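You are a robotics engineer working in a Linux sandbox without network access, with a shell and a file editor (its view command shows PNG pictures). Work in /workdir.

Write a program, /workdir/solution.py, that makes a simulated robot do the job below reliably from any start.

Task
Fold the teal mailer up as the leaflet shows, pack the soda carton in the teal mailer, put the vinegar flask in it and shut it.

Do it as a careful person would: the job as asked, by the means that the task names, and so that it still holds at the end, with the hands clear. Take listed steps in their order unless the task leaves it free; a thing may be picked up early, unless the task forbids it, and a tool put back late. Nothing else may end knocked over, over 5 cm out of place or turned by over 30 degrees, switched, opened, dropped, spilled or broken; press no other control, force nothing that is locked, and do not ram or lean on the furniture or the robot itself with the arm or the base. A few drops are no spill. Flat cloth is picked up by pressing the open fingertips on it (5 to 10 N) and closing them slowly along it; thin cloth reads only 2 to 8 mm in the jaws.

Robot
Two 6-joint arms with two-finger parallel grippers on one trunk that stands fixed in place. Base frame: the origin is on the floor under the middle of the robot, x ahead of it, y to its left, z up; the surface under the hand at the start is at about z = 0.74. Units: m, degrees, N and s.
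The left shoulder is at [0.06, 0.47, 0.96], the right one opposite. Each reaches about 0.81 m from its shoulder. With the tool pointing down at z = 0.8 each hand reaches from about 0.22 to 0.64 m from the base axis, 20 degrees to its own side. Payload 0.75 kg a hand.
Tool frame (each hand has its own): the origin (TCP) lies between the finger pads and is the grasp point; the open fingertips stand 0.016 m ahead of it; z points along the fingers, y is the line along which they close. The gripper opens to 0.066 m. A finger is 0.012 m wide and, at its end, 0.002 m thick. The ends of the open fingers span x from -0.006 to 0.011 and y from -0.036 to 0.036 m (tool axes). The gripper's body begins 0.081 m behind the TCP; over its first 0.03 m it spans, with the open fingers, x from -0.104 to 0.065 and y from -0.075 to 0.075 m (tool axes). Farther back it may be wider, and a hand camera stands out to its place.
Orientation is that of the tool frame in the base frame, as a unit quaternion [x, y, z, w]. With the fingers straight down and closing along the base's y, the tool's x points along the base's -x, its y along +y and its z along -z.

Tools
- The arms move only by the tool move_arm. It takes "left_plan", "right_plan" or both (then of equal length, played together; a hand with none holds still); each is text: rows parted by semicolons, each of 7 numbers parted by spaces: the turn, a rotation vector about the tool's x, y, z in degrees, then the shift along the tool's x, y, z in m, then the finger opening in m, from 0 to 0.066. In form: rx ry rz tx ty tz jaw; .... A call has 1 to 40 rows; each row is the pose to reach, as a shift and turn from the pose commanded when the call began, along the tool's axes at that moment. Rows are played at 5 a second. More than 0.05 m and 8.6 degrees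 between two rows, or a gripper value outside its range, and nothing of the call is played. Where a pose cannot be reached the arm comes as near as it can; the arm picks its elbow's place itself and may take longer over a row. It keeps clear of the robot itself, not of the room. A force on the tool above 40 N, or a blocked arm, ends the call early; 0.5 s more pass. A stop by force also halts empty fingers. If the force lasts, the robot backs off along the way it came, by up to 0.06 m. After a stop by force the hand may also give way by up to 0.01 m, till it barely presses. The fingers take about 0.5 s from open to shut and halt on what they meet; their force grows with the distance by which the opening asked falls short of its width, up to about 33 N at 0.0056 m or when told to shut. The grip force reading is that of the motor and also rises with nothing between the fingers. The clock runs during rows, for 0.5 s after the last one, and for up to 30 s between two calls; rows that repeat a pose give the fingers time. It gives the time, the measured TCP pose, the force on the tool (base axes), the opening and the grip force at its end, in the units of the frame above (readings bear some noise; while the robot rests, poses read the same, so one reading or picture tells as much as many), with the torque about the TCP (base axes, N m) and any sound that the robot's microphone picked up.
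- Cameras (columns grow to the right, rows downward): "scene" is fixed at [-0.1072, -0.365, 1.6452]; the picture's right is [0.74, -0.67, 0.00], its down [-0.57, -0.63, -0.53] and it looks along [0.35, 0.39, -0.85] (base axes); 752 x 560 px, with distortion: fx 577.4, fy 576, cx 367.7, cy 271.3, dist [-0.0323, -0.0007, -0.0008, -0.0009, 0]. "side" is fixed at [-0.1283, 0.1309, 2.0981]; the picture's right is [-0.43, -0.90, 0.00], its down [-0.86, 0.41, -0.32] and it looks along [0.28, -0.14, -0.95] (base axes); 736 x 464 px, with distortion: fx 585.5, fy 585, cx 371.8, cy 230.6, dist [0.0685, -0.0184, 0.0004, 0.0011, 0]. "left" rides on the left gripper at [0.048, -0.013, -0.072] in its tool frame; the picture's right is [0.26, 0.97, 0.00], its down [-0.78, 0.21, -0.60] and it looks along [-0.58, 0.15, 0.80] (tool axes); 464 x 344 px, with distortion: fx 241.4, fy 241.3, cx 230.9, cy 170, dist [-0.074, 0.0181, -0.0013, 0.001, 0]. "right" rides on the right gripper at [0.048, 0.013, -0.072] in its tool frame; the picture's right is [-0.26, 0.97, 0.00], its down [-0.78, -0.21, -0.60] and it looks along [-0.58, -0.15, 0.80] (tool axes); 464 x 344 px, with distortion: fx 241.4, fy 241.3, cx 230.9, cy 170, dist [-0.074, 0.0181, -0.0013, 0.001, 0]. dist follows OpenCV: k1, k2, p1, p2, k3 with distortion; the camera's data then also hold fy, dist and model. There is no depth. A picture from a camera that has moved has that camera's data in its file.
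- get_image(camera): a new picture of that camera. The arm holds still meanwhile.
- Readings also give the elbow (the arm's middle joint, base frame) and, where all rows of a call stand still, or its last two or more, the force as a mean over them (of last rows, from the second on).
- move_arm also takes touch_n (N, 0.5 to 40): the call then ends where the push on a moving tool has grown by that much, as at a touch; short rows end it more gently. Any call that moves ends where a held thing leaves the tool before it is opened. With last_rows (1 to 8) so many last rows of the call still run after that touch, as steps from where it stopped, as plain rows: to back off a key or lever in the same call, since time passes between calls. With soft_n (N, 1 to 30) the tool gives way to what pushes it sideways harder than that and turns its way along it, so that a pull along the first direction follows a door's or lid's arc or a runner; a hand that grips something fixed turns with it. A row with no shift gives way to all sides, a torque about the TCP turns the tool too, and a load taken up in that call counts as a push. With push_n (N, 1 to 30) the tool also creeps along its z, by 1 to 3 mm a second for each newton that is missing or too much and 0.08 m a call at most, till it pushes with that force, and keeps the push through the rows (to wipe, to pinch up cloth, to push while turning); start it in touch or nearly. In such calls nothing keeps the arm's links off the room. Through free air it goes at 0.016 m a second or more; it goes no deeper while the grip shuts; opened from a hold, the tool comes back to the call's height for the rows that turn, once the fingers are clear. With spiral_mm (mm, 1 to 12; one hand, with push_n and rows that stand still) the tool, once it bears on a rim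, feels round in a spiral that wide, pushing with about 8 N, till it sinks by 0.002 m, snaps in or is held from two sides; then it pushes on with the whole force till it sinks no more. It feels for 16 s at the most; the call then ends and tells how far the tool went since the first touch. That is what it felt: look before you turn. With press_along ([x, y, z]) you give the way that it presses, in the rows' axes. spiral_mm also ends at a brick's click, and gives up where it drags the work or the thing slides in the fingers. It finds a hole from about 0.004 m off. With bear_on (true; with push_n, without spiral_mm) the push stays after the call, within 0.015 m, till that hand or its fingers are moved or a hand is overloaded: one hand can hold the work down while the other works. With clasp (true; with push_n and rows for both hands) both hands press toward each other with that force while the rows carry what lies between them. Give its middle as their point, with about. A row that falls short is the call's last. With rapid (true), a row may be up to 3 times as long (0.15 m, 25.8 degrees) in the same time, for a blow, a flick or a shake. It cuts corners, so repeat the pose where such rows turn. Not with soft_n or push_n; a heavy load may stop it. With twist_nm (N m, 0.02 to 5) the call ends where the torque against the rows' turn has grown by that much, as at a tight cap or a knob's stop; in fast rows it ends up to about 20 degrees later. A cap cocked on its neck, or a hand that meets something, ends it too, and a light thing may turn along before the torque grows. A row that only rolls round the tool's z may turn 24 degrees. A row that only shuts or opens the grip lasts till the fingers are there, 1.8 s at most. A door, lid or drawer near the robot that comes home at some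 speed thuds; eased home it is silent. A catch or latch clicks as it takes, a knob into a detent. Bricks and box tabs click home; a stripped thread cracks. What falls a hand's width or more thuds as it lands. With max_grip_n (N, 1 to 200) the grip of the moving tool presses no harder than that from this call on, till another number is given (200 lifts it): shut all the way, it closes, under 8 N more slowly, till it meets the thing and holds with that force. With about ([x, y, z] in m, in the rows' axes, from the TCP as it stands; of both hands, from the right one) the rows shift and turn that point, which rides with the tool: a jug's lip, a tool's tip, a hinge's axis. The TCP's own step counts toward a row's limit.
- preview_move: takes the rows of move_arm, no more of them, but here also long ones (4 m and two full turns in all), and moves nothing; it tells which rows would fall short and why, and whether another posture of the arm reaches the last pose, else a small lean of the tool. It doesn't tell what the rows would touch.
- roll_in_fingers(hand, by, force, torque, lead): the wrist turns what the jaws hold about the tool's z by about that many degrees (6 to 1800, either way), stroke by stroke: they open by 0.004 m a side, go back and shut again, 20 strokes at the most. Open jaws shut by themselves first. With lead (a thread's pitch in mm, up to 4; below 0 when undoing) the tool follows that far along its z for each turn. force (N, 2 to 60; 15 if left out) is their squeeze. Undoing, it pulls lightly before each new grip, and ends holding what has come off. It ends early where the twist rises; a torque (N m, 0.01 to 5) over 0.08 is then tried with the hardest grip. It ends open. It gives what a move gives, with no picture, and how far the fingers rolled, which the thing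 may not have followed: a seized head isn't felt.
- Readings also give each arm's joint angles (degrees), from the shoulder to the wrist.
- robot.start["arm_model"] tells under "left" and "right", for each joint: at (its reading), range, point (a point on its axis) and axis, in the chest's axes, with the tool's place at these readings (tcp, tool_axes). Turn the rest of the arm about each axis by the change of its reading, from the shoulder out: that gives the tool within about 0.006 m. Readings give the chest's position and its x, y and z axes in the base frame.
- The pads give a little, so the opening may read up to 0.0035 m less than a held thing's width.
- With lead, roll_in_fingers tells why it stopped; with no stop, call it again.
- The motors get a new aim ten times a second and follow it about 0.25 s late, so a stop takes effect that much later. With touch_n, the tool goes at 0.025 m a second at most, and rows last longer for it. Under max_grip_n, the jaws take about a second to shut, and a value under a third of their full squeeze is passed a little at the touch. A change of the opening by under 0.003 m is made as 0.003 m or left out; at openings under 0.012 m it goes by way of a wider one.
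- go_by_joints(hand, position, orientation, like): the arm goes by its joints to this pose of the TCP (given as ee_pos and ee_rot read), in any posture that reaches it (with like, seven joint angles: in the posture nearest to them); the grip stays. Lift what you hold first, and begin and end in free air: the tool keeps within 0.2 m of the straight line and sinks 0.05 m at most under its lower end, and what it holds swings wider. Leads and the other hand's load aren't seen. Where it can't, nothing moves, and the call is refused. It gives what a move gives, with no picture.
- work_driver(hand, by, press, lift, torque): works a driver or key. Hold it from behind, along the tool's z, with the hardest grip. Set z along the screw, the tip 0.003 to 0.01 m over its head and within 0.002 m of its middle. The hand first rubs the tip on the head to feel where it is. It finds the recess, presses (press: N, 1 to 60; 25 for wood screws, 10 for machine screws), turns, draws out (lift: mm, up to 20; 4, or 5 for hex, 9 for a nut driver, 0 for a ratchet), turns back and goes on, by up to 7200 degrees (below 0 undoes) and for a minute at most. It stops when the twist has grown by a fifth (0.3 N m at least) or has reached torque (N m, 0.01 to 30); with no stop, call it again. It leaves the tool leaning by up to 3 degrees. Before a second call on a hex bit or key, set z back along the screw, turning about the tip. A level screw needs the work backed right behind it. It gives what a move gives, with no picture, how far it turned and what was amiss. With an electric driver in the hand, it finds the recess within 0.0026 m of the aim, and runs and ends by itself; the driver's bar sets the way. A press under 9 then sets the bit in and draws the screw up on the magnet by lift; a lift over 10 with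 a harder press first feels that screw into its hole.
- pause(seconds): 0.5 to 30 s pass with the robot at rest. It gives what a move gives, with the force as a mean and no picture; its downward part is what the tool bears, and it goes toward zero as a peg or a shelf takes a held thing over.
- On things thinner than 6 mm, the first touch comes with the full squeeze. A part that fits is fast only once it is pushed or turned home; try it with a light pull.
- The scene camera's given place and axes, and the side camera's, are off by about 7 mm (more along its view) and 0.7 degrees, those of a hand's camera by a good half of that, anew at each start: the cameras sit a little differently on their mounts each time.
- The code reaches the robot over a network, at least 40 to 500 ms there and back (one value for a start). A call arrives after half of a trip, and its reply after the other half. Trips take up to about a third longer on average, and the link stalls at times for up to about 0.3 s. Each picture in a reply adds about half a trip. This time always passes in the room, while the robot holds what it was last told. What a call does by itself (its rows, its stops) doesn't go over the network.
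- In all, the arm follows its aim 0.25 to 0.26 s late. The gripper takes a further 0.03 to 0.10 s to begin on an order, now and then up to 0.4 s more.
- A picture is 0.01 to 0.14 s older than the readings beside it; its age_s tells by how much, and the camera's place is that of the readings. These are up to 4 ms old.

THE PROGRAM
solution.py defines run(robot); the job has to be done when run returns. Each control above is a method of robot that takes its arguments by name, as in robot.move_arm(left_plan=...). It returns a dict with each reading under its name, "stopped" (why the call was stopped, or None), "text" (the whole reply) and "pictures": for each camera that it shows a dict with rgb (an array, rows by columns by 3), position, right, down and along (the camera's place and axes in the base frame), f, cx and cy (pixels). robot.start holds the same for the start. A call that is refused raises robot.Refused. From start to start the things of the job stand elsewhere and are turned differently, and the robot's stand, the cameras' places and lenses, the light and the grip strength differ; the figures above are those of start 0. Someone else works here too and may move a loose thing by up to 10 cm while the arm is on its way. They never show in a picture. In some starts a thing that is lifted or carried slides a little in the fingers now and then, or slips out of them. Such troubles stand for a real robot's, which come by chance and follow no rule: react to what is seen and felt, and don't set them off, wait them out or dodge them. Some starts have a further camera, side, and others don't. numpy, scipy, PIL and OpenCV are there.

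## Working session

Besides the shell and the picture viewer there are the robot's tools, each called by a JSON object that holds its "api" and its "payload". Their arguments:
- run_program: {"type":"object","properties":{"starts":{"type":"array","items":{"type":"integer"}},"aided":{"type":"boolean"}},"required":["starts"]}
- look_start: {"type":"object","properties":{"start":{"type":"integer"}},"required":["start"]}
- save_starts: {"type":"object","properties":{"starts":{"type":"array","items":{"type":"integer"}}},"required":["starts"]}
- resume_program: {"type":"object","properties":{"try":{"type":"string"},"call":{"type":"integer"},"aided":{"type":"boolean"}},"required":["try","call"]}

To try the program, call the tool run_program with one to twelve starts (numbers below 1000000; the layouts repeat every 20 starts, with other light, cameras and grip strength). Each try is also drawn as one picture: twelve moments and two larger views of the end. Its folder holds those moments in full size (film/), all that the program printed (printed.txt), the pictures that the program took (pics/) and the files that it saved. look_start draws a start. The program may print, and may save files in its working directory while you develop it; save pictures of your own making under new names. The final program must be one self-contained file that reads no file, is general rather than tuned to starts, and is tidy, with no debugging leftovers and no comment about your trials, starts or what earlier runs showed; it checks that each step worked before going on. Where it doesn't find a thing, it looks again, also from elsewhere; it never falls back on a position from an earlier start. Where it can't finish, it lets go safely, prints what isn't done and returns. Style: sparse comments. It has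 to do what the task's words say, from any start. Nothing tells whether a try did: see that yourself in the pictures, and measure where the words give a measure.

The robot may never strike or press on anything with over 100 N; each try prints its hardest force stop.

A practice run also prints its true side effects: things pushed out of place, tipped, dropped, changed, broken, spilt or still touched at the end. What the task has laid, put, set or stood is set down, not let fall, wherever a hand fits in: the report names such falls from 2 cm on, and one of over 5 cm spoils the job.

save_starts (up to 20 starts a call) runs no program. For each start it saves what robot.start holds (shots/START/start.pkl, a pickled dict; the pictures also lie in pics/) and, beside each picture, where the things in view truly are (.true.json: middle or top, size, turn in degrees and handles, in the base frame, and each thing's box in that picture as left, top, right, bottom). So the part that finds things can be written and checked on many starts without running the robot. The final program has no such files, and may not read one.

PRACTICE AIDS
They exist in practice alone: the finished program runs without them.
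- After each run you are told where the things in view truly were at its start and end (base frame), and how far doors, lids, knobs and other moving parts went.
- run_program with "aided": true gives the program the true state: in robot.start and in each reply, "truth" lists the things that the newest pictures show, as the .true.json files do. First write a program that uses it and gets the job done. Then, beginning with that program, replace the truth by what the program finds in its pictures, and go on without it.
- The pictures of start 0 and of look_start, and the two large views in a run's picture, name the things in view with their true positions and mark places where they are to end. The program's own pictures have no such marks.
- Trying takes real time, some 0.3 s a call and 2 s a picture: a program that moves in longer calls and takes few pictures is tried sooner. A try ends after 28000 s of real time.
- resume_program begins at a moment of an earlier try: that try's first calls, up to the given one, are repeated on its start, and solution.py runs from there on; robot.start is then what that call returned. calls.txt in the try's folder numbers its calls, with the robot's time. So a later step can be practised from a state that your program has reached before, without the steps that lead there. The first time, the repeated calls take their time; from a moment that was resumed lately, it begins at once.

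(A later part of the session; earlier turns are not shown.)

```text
truly, at the end (base frame, m): teal mailer middle [0.364, 0.0, 0.75], turned -93.0 degrees; soda carton middle [0.372, 0.033, 0.767], turned -3.0 degrees; teal mailer inside top [0.368, 0.0, 0.752], turned -93.0 degrees; vinegar flask middle [0.364, -0.036, 0.764], turned -4.0 degrees; teal mailer right wall top middle [0.359, -0.09, 0.809], turned to 93.3 degrees (shut 90.0, open 0.0); teal mailer left wall top middle [0.369, 0.09, 0.81], turned to 84.3 degrees (shut 90.0, open 0.0); teal mailer left front ear middle [0.337, 0.092, 0.779], turned to 89.5 degrees (shut 90.0, open 0.0); teal mailer right outer wall middle [0.359, -0.093, 0.78], turned to 89.5 degrees (shut 90.0, open 0.0); teal mailer left outer wall middle [0.369, 0.094, 0.78], turned to 89.6 degrees (shut 90.0, open 0.0); teal mailer right front ear middle [0.327, -0.088, 0.779], turned to 89.5 degrees (shut 90.0, open 0.0); teal mailer left inner wall middle [0.368, 0.087, 0.781], turned to 95.0 degrees (shut 90.0, open 0.0); teal mailer right inner wall middle [0.359, -0.086, 0.78], turned to 86.0 degrees (shut 90.0, open 0.0); teal mailer right lid wing middle [0.36, -0.08, 0.786], turned to 93.6 degrees (shut 90.0, open 0.0); teal mailer left lid wing middle [0.368, 0.079, 0.786], turned to 98.0 degrees (shut 90.0, open 0.0); teal mailer right back ear middle [0.39, -0.091, 0.778], turned to 89.5 degrees (shut 90.0, open 0.0); teal mailer left back ear middle [0.4, 0.089, 0.778], turned to 89.5 degrees (shut 90.0, open 0.0)
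truly, parts that move: teal mailer right wall top turns from 90 (shut) to 0 (open) degrees: -0 at the start, -0.1 to 98.9 on the way, 93.3 at the end; teal mailer right inner wall turns from 90 (shut) to 0 (open) degrees: -0 at the start, -0 to 109.6 on the way, 86 at the end; teal mailer right outer wall turns from 90 (shut) to 0 (open) degrees: 0 at the start, -0.3 to 90.4 on the way, 89.5 at the end; teal mailer left inner wall turns from 90 (shut) to 0 (open) degrees: -0 at the start, -0 to 110.1 on the way, 95 at the end; teal mailer right back ear turns from 90 (shut) to 0 (open) degrees: 0 at the start, 0 to 164.7 on the way, 89.5 at the end; teal mailer left wall top turns from 90 (shut) to 0 (open) degrees: -0 at the start, -0.2 to 96.6 on the way, 84.3 at the end; teal mailer left back ear turns from 90 (shut) to 0 (open) degrees: 0 at the start, 0 to 166.9 on the way, 89.5 at the end; teal mailer right front ear turns from 90 (shut) to 0 (open) degrees: -0 at the start, -19.2 to 172 on the way, 89.5 at the end
Trying to fold the left wing: the wing does not stay in.
The mailer is folded, packed and shut.

start 24: the program ran to its end; ended at 990 s after 406 calls; force stops 0; side effects: none; picture: runs/058_start24/film.png
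truly, at the start (base frame, m): teal mailer middle [0.342, 0.03, 0.75], turned -90.0 degrees; soda carton middle [0.285, 0.327, 0.764], turned -69.0 degrees; teal mailer inside top [0.346, 0.03, 0.752], turned -90.0 degrees; vinegar flask middle [0.438, -0.313, 0.761], turned 46.0 degrees; teal mailer right wall top middle [0.342, -0.126, 0.75], turned to -0.0 degrees (shut 90.0, open 0.0); teal mailer right inner wall middle [0.342, -0.158, 0.75], turned to -0.0 degrees (shut 90.0, open 0.0); teal mailer right outer wall middle [0.342, -0.093, 0.75], turned to 0.0 degrees (shut 90.0, open 0.0); teal mailer left wall top middle [0.342, 0.186, 0.75], turned to -0.0 degrees (shut 90.0, open 0.0); teal mailer left inner wall middle [0.342, 0.218, 0.75], turned to -0.0 degrees (shut 90.0, open 0.0); teal mailer left outer wall middle [0.342, 0.153, 0.75], turned to 0.0 degrees (shut 90.0, open 0.0); teal mailer right front ear middle [0.257, -0.085, 0.75], turned to -0.0 degrees (shut 90.0, open 0.0); teal mailer left back ear middle [0.427, 0.145, 0.75], turned to 0.0 degrees (shut 90.0, open 0.0); teal mailer right back ear middle [0.427, -0.085, 0.75], turned to 0.0 degrees (shut 90.0, open 0.0); teal mailer left front ear middle [0.257, 0.145, 0.75], turned to -0.0 degrees (shut 90.0, open 0.0); teal mailer left lid wing middle [0.513, 0.133, 0.75], turned to 0.0 degrees (shut 90.0, open 0.0); teal mailer front wall middle [0.256, 0.03, 0.75], turned to 0.0 degrees (shut 90.0, open 0.0)
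truly, at the end (base frame, m): teal mailer middle [0.348, -0.001, 0.75], turned -91.0 degrees; soda carton middle [0.354, 0.031, 0.767], turned 179.0 degrees; teal mailer inside top [0.352, -0.001, 0.752], turned -91.0 degrees; vinegar flask middle [0.353, -0.037, 0.764], turned 178.0 degrees; teal mailer right wall top middle [0.345, -0.091, 0.809], turned to 93.4 degrees (shut 90.0, open 0.0); teal mailer left wall top middle [0.35, 0.089, 0.81], turned to 81.4 degrees (shut 90.0, open 0.0); teal mailer right outer wall middle [0.345, -0.094, 0.78], turned to 89.5 degrees (shut 90.0, open 0.0); teal mailer left outer wall middle [0.35, 0.093, 0.78], turned to 89.6 degrees (shut 90.0, open 0.0); teal mailer left front ear middle [0.318, 0.09, 0.779], turned to 89.5 degrees (shut 90.0, open 0.0); teal mailer right front ear middle [0.314, -0.09, 0.779], turned to 89.5 degrees (shut 90.0, open 0.0); teal mailer left inner wall middle [0.35, 0.085, 0.782], turned to 97.8 degrees (shut 90.0, open 0.0); teal mailer left lid wing middle [0.35, 0.081, 0.786], turned to 90.2 degrees (shut 90.0, open 0.0); teal mailer right inner wall middle [0.346, -0.087, 0.78], turned to 85.9 degrees (shut 90.0, open 0.0); teal mailer right lid wing middle [0.346, -0.082, 0.786], turned to 93.8 degrees (shut 90.0, open 0.0); teal mailer right back ear middle [0.377, -0.092, 0.778], turned to 89.5 degrees (shut 90.0, open 0.0); teal mailer left back ear middle [0.381, 0.088, 0.778], turned to 89.5 degrees (shut 90.0, open 0.0)
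truly, parts that move: teal mailer right wall top turns from 90 (shut) to 0 (open) degrees: -0 at the start, -0.2 to 98.1 on the way, 93.4 at the end; teal mailer right inner wall turns from 90 (shut) to 0 (open) degrees: -0 at the start, -0 to 109.5 on the way, 85.9 at the end; teal mailer right outer wall turns from 90 (shut) to 0 (open) degrees: 0 at the start, -2.3 to 90.4 on the way, 89.5 at the end; teal mailer left wall top turns from 90 (shut) to 0 (open) degrees: -0 at the start, -0.2 to 97.4 on the way, 81.4 at the end; teal mailer left inner wall turns from 90 (shut) to 0 (open) degrees: -0 at the start, -0 to 109.6 on the way, 97.8 at the end; teal mailer left outer wall turns from 90 (shut) to 0 (open) degrees: 0 at the start, -3 to 90.4 on the way, 89.6 at the end; teal mailer right front ear turns from 90 (shut) to 0 (open) degrees: -0 at the start, -18.9 to 172 on the way, 89.5 at the end; teal mailer left back ear turns from 90 (shut) to 0 (open) degrees: 0 at the start, 0 to 168.7 on the way, 89.5 at the end
The mailer is folded, packed and shut.

start 25: the program ran to its end; ended at 1299 s after 469 calls; force stops 0; side effects: none; picture: runs/058_start25/film.png
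truly, at the start (base frame, m): teal mailer middle [0.342, 0.03, 0.75], turned -90.0 degrees; soda carton middle [0.32, 0.354, 0.764], turned 16.0 degrees; teal mailer inside top [0.346, 0.03, 0.752], turned -90.0 degrees; vinegar flask middle [0.323, -0.307, 0.761], turned 147.0 degrees; teal mailer right wall top middle [0.342, -0.126, 0.75], turned to -0.0 degrees (shut 90.0, open 0.0); teal mailer right outer wall middle [0.342, -0.093, 0.75], turned to 0.0 degrees (shut 90.0, open 0.0); teal mailer right inner wall middle [0.342, -0.158, 0.75], turned to -0.0 degrees (shut 90.0, open 0.0); teal mailer left inner wall middle [0.342, 0.218, 0.75], turned to -0.0 degrees (shut 90.0, open 0.0); teal mailer left wall top middle [0.342, 0.186, 0.75], turned to -0.0 degrees (shut 90.0, open 0.0); teal mailer right front ear middle [0.257, -0.085, 0.75], turned to -0.0 degrees (shut 90.0, open 0.0); teal mailer left outer wall middle [0.342, 0.153, 0.75], turned to 0.0 degrees (shut 90.0, open 0.0); teal mailer right back ear middle [0.427, -0.085, 0.75], turned to 0.0 degrees (shut 90.0, open 0.0); teal mailer left back ear middle [0.427, 0.145, 0.75], turned to 0.0 degrees (shut 90.0, open 0.0); teal mailer left front ear middle [0.257, 0.145, 0.75], turned to -0.0 degrees (shut 90.0, open 0.0); teal mailer front wall middle [0.256, 0.03, 0.75], turned to 0.0 degrees (shut 90.0, open 0.0); teal mailer back wall middle [0.428, 0.03, 0.75], turned to -0.0 degrees (shut 90.0, open 0.0)
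truly, at the end (base frame, m): teal mailer middle [0.354, -0.002, 0.75], turned -93.0 degrees; soda carton middle [0.361, 0.028, 0.767], turned -3.0 degrees; teal mailer inside top [0.358, -0.002, 0.752], turned -93.0 degrees; vinegar flask middle [0.358, -0.04, 0.764], turned 177.0 degrees; teal mailer left wall top middle [0.358, 0.088, 0.81], turned to 82.2 degrees (shut 90.0, open 0.0); teal mailer right wall top middle [0.349, -0.092, 0.809], turned to 93.6 degrees (shut 90.0, open 0.0); teal mailer left outer wall middle [0.358, 0.092, 0.78], turned to 89.6 degrees (shut 90.0, open 0.0); teal mailer left front ear middle [0.326, 0.09, 0.779], turned to 89.5 degrees (shut 90.0, open 0.0); teal mailer right outer wall middle [0.349, -0.095, 0.78], turned to 89.5 degrees (shut 90.0, open 0.0); teal mailer left inner wall middle [0.358, 0.085, 0.781], turned to 97.0 degrees (shut 90.0, open 0.0); teal mailer left lid wing middle [0.358, 0.08, 0.786], turned to 92.0 degrees (shut 90.0, open 0.0); teal mailer right front ear middle [0.317, -0.09, 0.779], turned to 89.5 degrees (shut 90.0, open 0.0); teal mailer right inner wall middle [0.349, -0.088, 0.78], turned to 85.7 degrees (shut 90.0, open 0.0); teal mailer right lid wing middle [0.35, -0.079, 0.786], turned to 101.6 degrees (shut 90.0, open 0.0); teal mailer left back ear middle [0.389, 0.087, 0.778], turned to 89.5 degrees (shut 90.0, open 0.0); teal mailer right back ear middle [0.38, -0.093, 0.778], turned to 89.5 degrees (shut 90.0, open 0.0)
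truly, parts that move: teal mailer right wall top turns from 90 (shut) to 0 (open) degrees: -0 at the start, -0.2 to 98.8 on the way, 93.6 at the end; teal mailer right outer wall turns from 90 (shut) to 0 (open) degrees: 0 at the start, -0.8 to 90.4 on the way, 89.5 at the end; teal mailer right inner wall turns from 90 (shut) to 0 (open) degrees: -0 at the start, -0 to 108.8 on the way, 85.7 at the end; teal mailer left inner wall turns from 90 (shut) to 0 (open) degrees: -0 at the start, -0 to 109.4 on the way, 97 at the end; teal mailer left wall top turns from 90 (shut) to 0 (open) degrees: -0 at the start, -0.2 to 97.8 on the way, 82.2 at the end; teal mailer right front ear turns from 90 (shut) to 0 (open) degrees: -0 at the start, -25.4 to 172 on the way, 89.5 at the end; teal mailer left outer wall turns from 90 (shut) to 0 (open) degrees: 0 at the start, -2 to 90.4 on the way, 89.6 at the end; teal mailer right back ear turns from 90 (shut) to 0 (open) degrees: 0 at the start, 0 to 168.6 on the way, 89.5 at the end
Trying to fold the right wing: the wing does not stay in.
Trying to fold the right wing: the wing does not stay in.
The mailer is folded, packed and shut.

start 27: the program ran to its end; ended at 948 s after 403 calls; force stops 0; side effects: none; picture: runs/058_start27/film.png
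truly, at the start (base frame, m): teal mailer middle [0.292, -0.07, 0.75], turned -90.0 degrees; soda carton middle [0.382, 0.296, 0.764], turned -177.0 degrees; teal mailer inside top [0.296, -0.07, 0.752], turned -90.0 degrees; vinegar flask middle [0.409, -0.375, 0.761], turned 122.0 degrees; teal mailer left outer wall middle [0.292, 0.053, 0.75], turned to 0.0 degrees (shut 90.0, open 0.0); teal mailer left wall top middle [0.292, 0.086, 0.75], turned to -0.0 degrees (shut 90.0, open 0.0); teal mailer right outer wall middle [0.292, -0.193, 0.75], turned to 0.0 degrees (shut 90.0, open 0.0); teal mailer left inner wall middle [0.292, 0.118, 0.75], turned to -0.0 degrees (shut 90.0, open 0.0); teal mailer right wall top middle [0.292, -0.226, 0.75], turned to -0.0 degrees (shut 90.0, open 0.0); teal mailer left front ear middle [0.207, 0.045, 0.75], turned to -0.0 degrees (shut 90.0, open 0.0); teal mailer right back ear middle [0.377, -0.185, 0.75], turned to 0.0 degrees (shut 90.0, open 0.0); teal mailer left back ear middle [0.377, 0.045, 0.75], turned to 0.0 degrees (shut 90.0, open 0.0); teal mailer right inner wall middle [0.292, -0.258, 0.75], turned to -0.0 degrees (shut 90.0, open 0.0); teal mailer right front ear middle [0.207, -0.185, 0.75], turned to -0.0 degrees (shut 90.0, open 0.0); teal mailer back wall middle [0.378, -0.07, 0.75], turned to -0.0 degrees (shut 90.0, open 0.0); cleaning kit board middle [0.37, -0.07, 0.744], turned -90.0 degrees
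truly, at the end (base frame, m): teal mailer middle [0.358, -0.006, 0.75], turned -93.0 degrees; soda carton middle [0.365, 0.028, 0.767], turned 177.0 degrees; teal mailer inside top [0.362, -0.006, 0.752], turned -93.0 degrees; vinegar flask middle [0.361, -0.041, 0.764], turned 177.0 degrees; teal mailer right wall top middle [0.353, -0.096, 0.81], turned to 80.2 degrees (shut 90.0, open 0.0); teal mailer left wall top middle [0.363, 0.085, 0.81], turned to 82.7 degrees (shut 90.0, open 0.0); teal mailer right outer wall middle [0.353, -0.099, 0.78], turned to 89.6 degrees (shut 90.0, open 0.0); teal mailer left outer wall middle [0.363, 0.088, 0.78], turned to 89.6 degrees (shut 90.0, open 0.0); teal mailer right front ear middle [0.321, -0.094, 0.779], turned to 89.5 degrees (shut 90.0, open 0.0); teal mailer left front ear middle [0.331, 0.086, 0.779], turned to 89.5 degrees (shut 90.0, open 0.0); teal mailer right inner wall middle [0.353, -0.092, 0.782], turned to 99.0 degrees (shut 90.0, open 0.0); teal mailer right lid wing middle [0.354, -0.086, 0.786], turned to 93.5 degrees (shut 90.0, open 0.0); teal mailer left inner wall middle [0.363, 0.081, 0.781], turned to 96.5 degrees (shut 90.0, open 0.0); teal mailer left lid wing middle [0.363, 0.076, 0.786], turned to 92.0 degrees (shut 90.0, open 0.0); teal mailer right back ear middle [0.384, -0.097, 0.778], turned to 89.5 degrees (shut 90.0, open 0.0); teal mailer left back ear middle [0.394, 0.083, 0.778], turned to 89.5 degrees (shut 90.0, open 0.0)
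truly, parts that move: teal mailer left outer wall turns from 90 (shut) to 0 (open) degrees: 0 at the start, -1.8 to 90.1 on the way, 89.6 at the end; teal mailer left wall top turns from 90 (shut) to 0 (open) degrees: -0 at the start, -0.2 to 98 on the way, 82.7 at the end; teal mailer right outer wall turns from 90 (shut) to 0 (open) degrees: 0 at the start, -0.4 to 90.4 on the way, 89.6 at the end; teal mailer left inner wall turns from 90 (shut) to 0 (open) degrees: -0 at the start, -0 to 108.6 on the way, 96.5 at the end; teal mailer right wall top turns from 90 (shut) to 0 (open) degrees: -0 at the start, -0.2 to 98.6 on the way, 80.2 at the end; teal mailer left front ear turns from 90 (shut) to 0 (open) degrees: -0 at the start, -27.6 to 170.9 on the way, 89.5 at the end; teal mailer right back ear turns from 90 (shut) to 0 (open) degrees: 0 at the start, 0 to 168.9 on the way, 89.5 at the end; teal mailer left back ear turns from 90 (shut) to 0 (open) degrees: 0 at the start, 0 to 170.3 on the way, 89.5 at the end
The mailer is folded, packed and shut.

start 30: the program ran to its end; ended at 1060 s after 458 calls; force stops 0; side effects: none; picture: runs/058_start30/film.png
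truly, at the start (base frame, m): teal mailer middle [0.292, 0.03, 0.75], turned -90.0 degrees; soda carton middle [0.418, 0.327, 0.764], turned 179.0 degrees; teal mailer inside top [0.296, 0.03, 0.752], turned -90.0 degrees; vinegar flask middle [0.393, -0.289, 0.761], turned 32.0 degrees; teal mailer left back ear middle [0.377, 0.145, 0.75], turned to 0.0 degrees (shut 90.0, open 0.0); teal mailer left inner wall middle [0.292, 0.218, 0.75], turned to -0.0 degrees (shut 90.0, open 0.0); teal mailer left lid wing middle [0.463, 0.134, 0.75], turned to 0.0 degrees (shut 90.0, open 0.0); teal mailer left wall top middle [0.292, 0.186, 0.75], turned to -0.0 degrees (shut 90.0, open 0.0); teal mailer left outer wall middle [0.292, 0.153, 0.75], turned to 0.0 degrees (shut 90.0, open 0.0); teal mailer right outer wall middle [0.292, -0.093, 0.75], turned to 0.0 degrees (shut 90.0, open 0.0); teal mailer right wall top middle [0.292, -0.126, 0.75], turned to -0.0 degrees (shut 90.0, open 0.0); teal mailer right front ear middle [0.207, -0.085, 0.75], turned to -0.0 degrees (shut 90.0, open 0.0); teal mailer right inner wall middle [0.292, -0.158, 0.75], turned to -0.0 degrees (shut 90.0, open 0.0); teal mailer right back ear middle [0.377, -0.085, 0.75], turned to 0.0 degrees (shut 90.0, open 0.0); teal mailer back wall middle [0.378, 0.03, 0.75], turned to -0.0 degrees (shut 90.0, open 0.0); teal mailer front wall middle [0.206, 0.03, 0.75], turned to 0.0 degrees (shut 90.0, open 0.0)
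truly, at the end (base frame, m): teal mailer middle [0.355, 0.0, 0.75], turned -93.0 degrees; soda carton middle [0.363, 0.03, 0.767], turned 177.0 degrees; teal mailer inside top [0.359, 0.0, 0.752], turned -93.0 degrees; vinegar flask middle [0.36, -0.036, 0.764], turned 177.0 degrees; teal mailer left lid wing middle [0.399, 0.079, 0.867], turned to 93.5 degrees (shut 90.0, open 0.0); teal mailer right lid wing middle [0.392, -0.079, 0.867], turned to 102.4 degrees (shut 90.0, open 0.0); teal mailer right wall top middle [0.351, -0.09, 0.81], turned to 80.6 degrees (shut 90.0, open 0.0); teal mailer left wall top middle [0.359, 0.09, 0.81], turned to 82.4 degrees (shut 90.0, open 0.0); teal mailer right outer wall middle [0.35, -0.093, 0.78], turned to 89.6 degrees (shut 90.0, open 0.0); teal mailer left outer wall middle [0.359, 0.094, 0.78], turned to 89.6 degrees (shut 90.0, open 0.0); teal mailer right front ear middle [0.319, -0.088, 0.779], turned to 89.5 degrees (shut 90.0, open 0.0); teal mailer left front ear middle [0.328, 0.092, 0.779], turned to 89.5 degrees (shut 90.0, open 0.0); teal mailer right inner wall middle [0.351, -0.086, 0.782], turned to 98.6 degrees (shut 90.0, open 0.0); teal mailer left inner wall middle [0.359, 0.087, 0.781], turned to 96.8 degrees (shut 90.0, open 0.0); teal mailer right back ear middle [0.382, -0.091, 0.779], turned to 89.5 degrees (shut 90.0, open 0.0); teal mailer left back ear middle [0.391, 0.089, 0.779], turned to 89.5 degrees (shut 90.0, open 0.0)
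truly, parts that move: teal mailer left back ear turns from 90 (shut) to 0 (open) degrees: 0 at the start, 0 to 171.1 on the way, 89.5 at the end; teal mailer left inner wall turns from 90 (shut) to 0 (open) degrees: -0 at the start, -0 to 107.8 on the way, 96.8 at the end; teal mailer left lid wing turns from 90 (shut) to 0 (open) degrees: 0 at the start, 0 to 172 on the way, 93.5 at the end; teal mailer left wall top turns from 90 (shut) to 0 (open) degrees: -0 at the start, -0.2 to 98.1 on the way, 82.4 at the end; teal mailer left outer wall turns from 90 (shut) to 0 (open) degrees: 0 at the start, -3.3 to 90.4 on the way, 89.6 at the end; teal mailer right outer wall turns from 90 (shut) to 0 (open) degrees: 0 at the start, -2 to 90.4 on the way, 89.6 at the end; teal mailer right wall top turns from 90 (shut) to 0 (open) degrees: -0 at the start, -0.2 to 98 on the way, 80.6 at the end; teal mailer right front ear turns from 90 (shut) to 0 (open) degrees: -0 at the start, -23.3 to 172 on the way, 89.5 at the end
Trying to fold the right wing: the wing does not stay in.
Trying to fold the right wing: the wing does not stay in.
Trying to fold the right wing: the wing does not stay in.
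Trying to fold the right wing: the wing does not stay in.
Not done: fold the right wing, shut the mailer.

start 33: the program ran to its end; ended at 1011 s after 422 calls; force stops 0; side effects: none; picture: runs/058_start33/film.png
truly, at the start (base frame, m): teal mailer middle [0.342, 0.03, 0.75], turned -90.0 degrees; soda carton middle [0.287, 0.312, 0.764], turned -122.0 degrees; teal mailer inside top [0.346, 0.03, 0.752], turned -90.0 degrees; vinegar flask middle [0.345, -0.336, 0.761], turned -177.0 degrees; teal mailer right inner wall middle [0.342, -0.158, 0.75], turned to -0.0 degrees (shut 90.0, open 0.0); teal mailer right wall top middle [0.342, -0.126, 0.75], turned to -0.0 degrees (shut 90.0, open 0.0); teal mailer right outer wall middle [0.342, -0.093, 0.75], turned to 0.0 degrees (shut 90.0, open 0.0); teal mailer right front ear middle [0.257, -0.085, 0.75], turned to -0.0 degrees (shut 90.0, open 0.0); teal mailer left wall top middle [0.342, 0.186, 0.75], turned to -0.0 degrees (shut 90.0, open 0.0); teal mailer left outer wall middle [0.342, 0.153, 0.75], turned to 0.0 degrees (shut 90.0, open 0.0); teal mailer left inner wall middle [0.342, 0.218, 0.75], turned to -0.0 degrees (shut 90.0, open 0.0); teal mailer left front ear middle [0.257, 0.145, 0.75], turned to -0.0 degrees (shut 90.0, open 0.0); teal mailer right back ear middle [0.427, -0.085, 0.75], turned to 0.0 degrees (shut 90.0, open 0.0); teal mailer left back ear middle [0.427, 0.145, 0.75], turned to 0.0 degrees (shut 90.0, open 0.0); teal mailer front wall middle [0.256, 0.03, 0.75], turned to 0.0 degrees (shut 90.0, open 0.0); teal mailer right lid wing middle [0.513, -0.074, 0.75], turned to 0.0 degrees (shut 90.0, open 0.0)
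truly, at the end (base frame, m): teal mailer middle [0.361, 0.003, 0.75], turned -90.0 degrees; soda carton middle [0.37, 0.035, 0.767], turned 0.0 degrees; teal mailer inside top [0.365, 0.003, 0.752], turned -90.0 degrees; vinegar flask middle [0.367, -0.034, 0.764], turned 180.0 degrees; teal mailer left wall top middle [0.361, 0.093, 0.81], turned to 84.9 degrees (shut 90.0, open 0.0); teal mailer right wall top middle [0.361, -0.087, 0.81], turned to 83.3 degrees (shut 90.0, open 0.0); teal mailer left outer wall middle [0.361, 0.096, 0.78], turned to 89.5 degrees (shut 90.0, open 0.0); teal mailer right outer wall middle [0.361, -0.091, 0.78], turned to 89.6 degrees (shut 90.0, open 0.0); teal mailer left front ear middle [0.329, 0.093, 0.779], turned to 89.5 degrees (shut 90.0, open 0.0); teal mailer right front ear middle [0.329, -0.087, 0.779], turned to 89.5 degrees (shut 90.0, open 0.0); teal mailer left inner wall middle [0.361, 0.089, 0.781], turned to 94.4 degrees (shut 90.0, open 0.0); teal mailer left lid wing middle [0.361, 0.084, 0.786], turned to 93.5 degrees (shut 90.0, open 0.0); teal mailer right inner wall middle [0.361, -0.084, 0.781], turned to 96.0 degrees (shut 90.0, open 0.0); teal mailer right lid wing middle [0.361, -0.078, 0.786], turned to 93.5 degrees (shut 90.0, open 0.0); teal mailer left back ear middle [0.392, 0.093, 0.778], turned to 89.5 degrees (shut 90.0, open 0.0); teal mailer lid middle [0.361, 0.003, 0.807], turned to 91.1 degrees (shut 90.0, open 0.0)
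truly, parts that move: teal mailer right inner wall turns from 90 (shut) to 0 (open) degrees: -0 at the start, -0 to 108.8 on the way, 96 at the end; teal mailer right wall top turns from 90 (shut) to 0 (open) degrees: -0 at the start, -0.1 to 98.3 on the way, 83.3 at the end; teal mailer right outer wall turns from 90 (shut) to 0 (open) degrees: 0 at the start, -3.3 to 90.4 on the way, 89.6 at the end; teal mailer right front ear turns from 90 (shut) to 0 (open) degrees: -0 at the start, -27.8 to 172 on the way, 89.5 at the end; teal mailer left wall top turns from 90 (shut) to 0 (open) degrees: -0 at the start, -0 to 95.6 on the way, 84.9 at the end; teal mailer left outer wall turns from 90 (shut) to 0 (open) degrees: 0 at the start, -5.3 to 90.5 on the way, 89.5 at the end; teal mailer left inner wall turns from 90 (shut) to 0 (open) degrees: -0 at the start, -0 to 110.1 on the way, 94.4 at the end; teal mailer left front ear turns from 90 (shut) to 0 (open) degrees: -0 at the start, -27.8 to 172 on the way, 89.5 at the end
The mailer is folded, packed and shut.

start 35: the program ran to its end; ended at 317 s after 140 calls; force stops 0; side effects: none; picture: runs/058_start35/film.png
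truly, at the start (base frame, m): teal mailer middle [0.342, 0.08, 0.75], turned -90.0 degrees; soda carton middle [0.356, 0.421, 0.764], turned 107.0 degrees; teal mailer inside top [0.346, 0.08, 0.752], turned -90.0 degrees; vinegar flask middle [0.286, -0.267, 0.761], turned -62.0 degrees; teal mailer right wall top middle [0.342, -0.076, 0.75], turned to -0.0 degrees (shut 90.0, open 0.0); teal mailer right outer wall middle [0.342, -0.043, 0.75], turned to 0.0 degrees (shut 90.0, open 0.0); teal mailer right inner wall middle [0.342, -0.108, 0.75], turned to -0.0 degrees (shut 90.0, open 0.0); teal mailer right back ear middle [0.427, -0.035, 0.75], turned to 0.0 degrees (shut 90.0, open 0.0); teal mailer right front ear middle [0.257, -0.035, 0.75], turned to -0.0 degrees (shut 90.0, open 0.0); teal mailer left inner wall middle [0.342, 0.268, 0.75], turned to -0.0 degrees (shut 90.0, open 0.0); teal mailer left wall top middle [0.342, 0.236, 0.75], turned to -0.0 degrees (shut 90.0, open 0.0); teal mailer left outer wall middle [0.342, 0.203, 0.75], turned to 0.0 degrees (shut 90.0, open 0.0); teal mailer left back ear middle [0.427, 0.195, 0.75], turned to 0.0 degrees (shut 90.0, open 0.0); teal mailer back wall middle [0.428, 0.08, 0.75], turned to -0.0 degrees (shut 90.0, open 0.0); teal mailer front wall middle [0.256, 0.08, 0.75], turned to 0.0 degrees (shut 90.0, open 0.0); cleaning kit board middle [0.42, 0.08, 0.744], turned -90.0 degrees
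truly, at the end (base frame, m): teal mailer middle [0.364, -0.004, 0.75], turned -88.0 degrees; soda carton middle [0.356, 0.421, 0.764], turned 107.0 degrees; teal mailer inside top [0.368, -0.004, 0.752], turned -88.0 degrees; vinegar flask middle [0.489, -0.287, 0.761], turned 179.0 degrees; teal mailer left inner wall middle [0.358, 0.184, 0.751], turned to -0.0 degrees (shut 90.0, open 0.0); teal mailer right inner wall middle [0.369, -0.192, 0.751], turned to -0.0 degrees (shut 90.0, open 0.0); teal mailer left wall top middle [0.359, 0.152, 0.751], turned to -0.0 degrees (shut 90.0, open 0.0); teal mailer right wall top middle [0.368, -0.16, 0.751], turned to -0.0 degrees (shut 90.0, open 0.0); teal mailer right front ear middle [0.283, -0.121, 0.751], turned to 0.0 degrees (shut 90.0, open 0.0); teal mailer left front ear middle [0.276, 0.108, 0.751], turned to 0.0 degrees (shut 90.0, open 0.0); teal mailer left outer wall middle [0.36, 0.119, 0.751], turned to 0.0 degrees (shut 90.0, open 0.0); teal mailer right outer wall middle [0.368, -0.127, 0.751], turned to 0.0 degrees (shut 90.0, open 0.0); teal mailer left back ear middle [0.446, 0.089, 0.775], turned to 88.8 degrees (shut 90.0, open 0.0); teal mailer right back ear middle [0.451, -0.093, 0.775], turned to 86.6 degrees (shut 90.0, open 0.0); cleaning kit board middle [0.42, 0.079, 0.744], turned -90.0 degrees; teal mailer front wall middle [0.278, -0.006, 0.751], turned to 0.1 degrees (shut 90.0, open 0.0)
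truly, parts that move: teal mailer right wall top turns from 90 (shut) to 0 (open) degrees: -0 at the start, -0 to -0 on the way, -0 at the end; teal mailer right outer wall turns from 90 (shut) to 0 (open) degrees: 0 at the start, 0 to 0.1 on the way, 0 at the end; teal mailer right inner wall turns from 90 (shut) to 0 (open) degrees: -0 at the start, -0 to -0 on the way, -0 at the end; teal mailer right back ear turns from 90 (shut) to 0 (open) degrees: 0 at the start, 0 to 168.4 on the way, 86.6 at the end; teal mailer right front ear turns from 90 (shut) to 0 (open) degrees: -0 at the start, -0 to -0 on the way, 0 at the end; teal mailer left inner wall turns from 90 (shut) to 0 (open) degrees: -0 at the start, -0 to -0 on the way, -0 at the end; teal mailer left wall top turns from 90 (shut) to 0 (open) degrees: -0 at the start, -0 to -0 on the way, -0 at the end; teal mailer left outer wall turns from 90 (shut) to 0 (open) degrees: 0 at the start, 0 to 0 on the way, 0 at the end
Trying to raise the back and front walls: the right hand cannot reach [ 0.5 -0.1  0.8].
Trying to raise the back and front walls: the right hand cannot reach [ 0.5 -0.1  0.8].
Trying to raise the back and front walls: the right hand cannot reach [ 0.5 -0.1  0.8].
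Trying to raise the back and front walls: the right hand cannot reach [ 0.5 -0.1  0.8].
Not done: raise the back and front walls, fold the front wall and its left ear, roll in the left wall, fold the right front ear, roll in the right wall, pack th

start 38: the program ran to its end; ended at 355 s after 138 calls; force stops 0; side effects: none; picture: runs/058_start38/film.png
truly, at the start (base frame, m): teal mailer middle [0.34, 0.055, 0.75], turned -90.0 degrees; soda carton middle [0.335, 0.332, 0.764], turned 31.0 degrees; teal mailer inside top [0.344, 0.055, 0.752], turned -90.0 degrees; vinegar flask middle [0.299, -0.216, 0.761], turned -179.0 degrees; teal mailer left inner wall middle [0.339, 0.244, 0.75], turned to -0.0 degrees (shut 90.0, open 0.0); teal mailer left wall top middle [0.339, 0.211, 0.75], turned to -0.0 degrees (shut 90.0, open 0.0); teal mailer right front ear middle [0.255, -0.06, 0.75], turned to -0.0 degrees (shut 90.0, open 0.0); teal mailer left outer wall middle [0.339, 0.178, 0.75], turned to 0.0 degrees (shut 90.0, open 0.0); teal mailer right outer wall middle [0.34, -0.068, 0.75], turned to 0.0 degrees (shut 90.0, open 0.0); teal mailer right wall top middle [0.34, -0.1, 0.75], turned to -0.0 degrees (shut 90.0, open 0.0); teal mailer left back ear middle [0.424, 0.171, 0.75], turned to -0.0 degrees (shut 90.0, open 0.0); teal mailer right inner wall middle [0.34, -0.133, 0.75], turned to -0.0 degrees (shut 90.0, open 0.0); teal mailer front wall middle [0.254, 0.055, 0.75], turned to 0.0 degrees (shut 90.0, open 0.0); teal mailer left front ear middle [0.255, 0.17, 0.75], turned to -0.0 degrees (shut 90.0, open 0.0); teal mailer right back ear middle [0.425, -0.059, 0.75], turned to 0.0 degrees (shut 90.0, open 0.0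); teal mailer left lid wing middle [0.511, 0.16, 0.75], turned to 0.0 degrees (shut 90.0, open 0.0)
truly, at the end (base frame, m): teal mailer middle [0.353, 0.013, 0.75], turned -89.0 degrees; soda carton middle [0.335, 0.332, 0.764], turned 31.0 degrees; teal mailer inside top [0.357, 0.013, 0.752], turned -89.0 degrees; vinegar flask middle [0.497, -0.277, 0.761], turned 1.0 degrees; teal mailer left inner wall middle [0.348, 0.201, 0.751], turned to -0.0 degrees (shut 90.0, open 0.0); teal mailer right inner wall middle [0.357, -0.175, 0.751], turned to -0.0 degrees (shut 90.0, open 0.0); teal mailer left wall top middle [0.349, 0.169, 0.751], turned to -0.0 degrees (shut 90.0, open 0.0); teal mailer right wall top middle [0.356, -0.143, 0.751], turned to -0.0 degrees (shut 90.0, open 0.0); teal mailer left front ear middle [0.265, 0.126, 0.751], turned to 0.0 degrees (shut 90.0, open 0.0); teal mailer left outer wall middle [0.35, 0.136, 0.75], turned to 0.0 degrees (shut 90.0, open 0.0); teal mailer right front ear middle [0.271, -0.104, 0.751], turned to 0.0 degrees (shut 90.0, open 0.0); teal mailer right outer wall middle [0.356, -0.11, 0.751], turned to 0.0 degrees (shut 90.0, open 0.0); teal mailer left back ear middle [0.435, 0.106, 0.775], turned to 86.2 degrees (shut 90.0, open 0.0); teal mailer right back ear middle [0.44, -0.076, 0.775], turned to 88.5 degrees (shut 90.0, open 0.0); cleaning kit board middle [0.418, 0.056, 0.744], turned -90.0 degrees; teal mailer front wall middle [0.267, 0.011, 0.751], turned to 0.0 degrees (shut 90.0, open 0.0)
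truly, parts that move: teal mailer left inner wall turns from 90 (shut) to 0 (open) degrees: -0 at the start, -0 to -0 on the way, -0 at the end; teal mailer left wall top turns from 90 (shut) to 0 (open) degrees: -0 at the start, -0 to -0 on the way, -0 at the end; teal mailer right front ear turns from 90 (shut) to 0 (open) degrees: -0 at the start, -0 to -0 on the way, 0 at the end; teal mailer left outer wall turns from 90 (shut) to 0 (open) degrees: 0 at the start, 0 to 0 on the way, 0 at the end; teal mailer right outer wall turns from 90 (shut) to 0 (open) degrees: 0 at the start, 0 to 0 on the way, 0 at the end; teal mailer right wall top turns from 90 (shut) to 0 (open) degrees: -0 at the start, -0 to -0 on the way, -0 at the end; teal mailer left back ear turns from 90 (shut) to 0 (open) degrees: -0 at the start, -0 to 165.8 on the way, 86.2 at the end; teal mailer right inner wall turns from 90 (shut) to 0 (open) degrees: -0 at the start, -0 to -0 on the way, -0 at the end
Trying to raise the back and front walls: the right hand cannot reach [ 0.5 -0.1  0.8].
Trying to raise the back and front walls: the right hand cannot reach [ 0.5 -0.1  0.8].
Trying to raise the back and front walls: the right hand cannot reach [ 0.5 -0.1  0.8].
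Trying to raise the back and front walls: the right hand cannot reach [ 0.5 -0.1  0.8].
Not done: raise the back and front walls, fold the front wall and its left ear, roll in the left wall, fold the right front ear, roll in the right wall, pack th
```

```bash
cd /workdir; ls; ls dev; wc -l dev/*.py
```

```text
__pycache__
dev
keep
pics
runs
shots
solution.py
start0
cal6.pkl
cal9.pkl
calfit.py
calmodel.py
check.py
devlib.py
dry.py
dry.sh
ex.py
extra.py
fric.py
ft.py
head.py
ht.py
job.py
kin_check.py
lib0.py
log.sh
mk.sh
model.py
mont.py
mosaic.py
motion.py
old
outline0.py
steps.py
stiff.py
stiff2.py
sub.py
sum.sh
tab.py
tt.py
vis0.py
vision.py
vt.py
x.sh
    52 dev/calfit.py
    33 dev/calmodel.py
    71 dev/check.py
   114 dev/devlib.py
    64 dev/dry.py
    25 dev/ex.py
     7 dev/extra.py
    29 dev/fric.py
    17 dev/ft.py
    14 dev/head.py
    13 dev/ht.py
   381 dev/job.py
    12 dev/kin_check.py
    98 dev/lib0.py
   107 dev/model.py
    20 dev/mont.py
    29 dev/mosaic.py
   252 dev/motion.py
    41 dev/outline0.py
   290 dev/steps.py
    16 dev/stiff.py
    18 dev/stiff2.py
     9 dev/sub.py
    20 dev/tab.py
    14 dev/tt.py
    27 dev/vis0.py
   304 dev/vision.py
    51 dev/vt.py
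  2128 total
```

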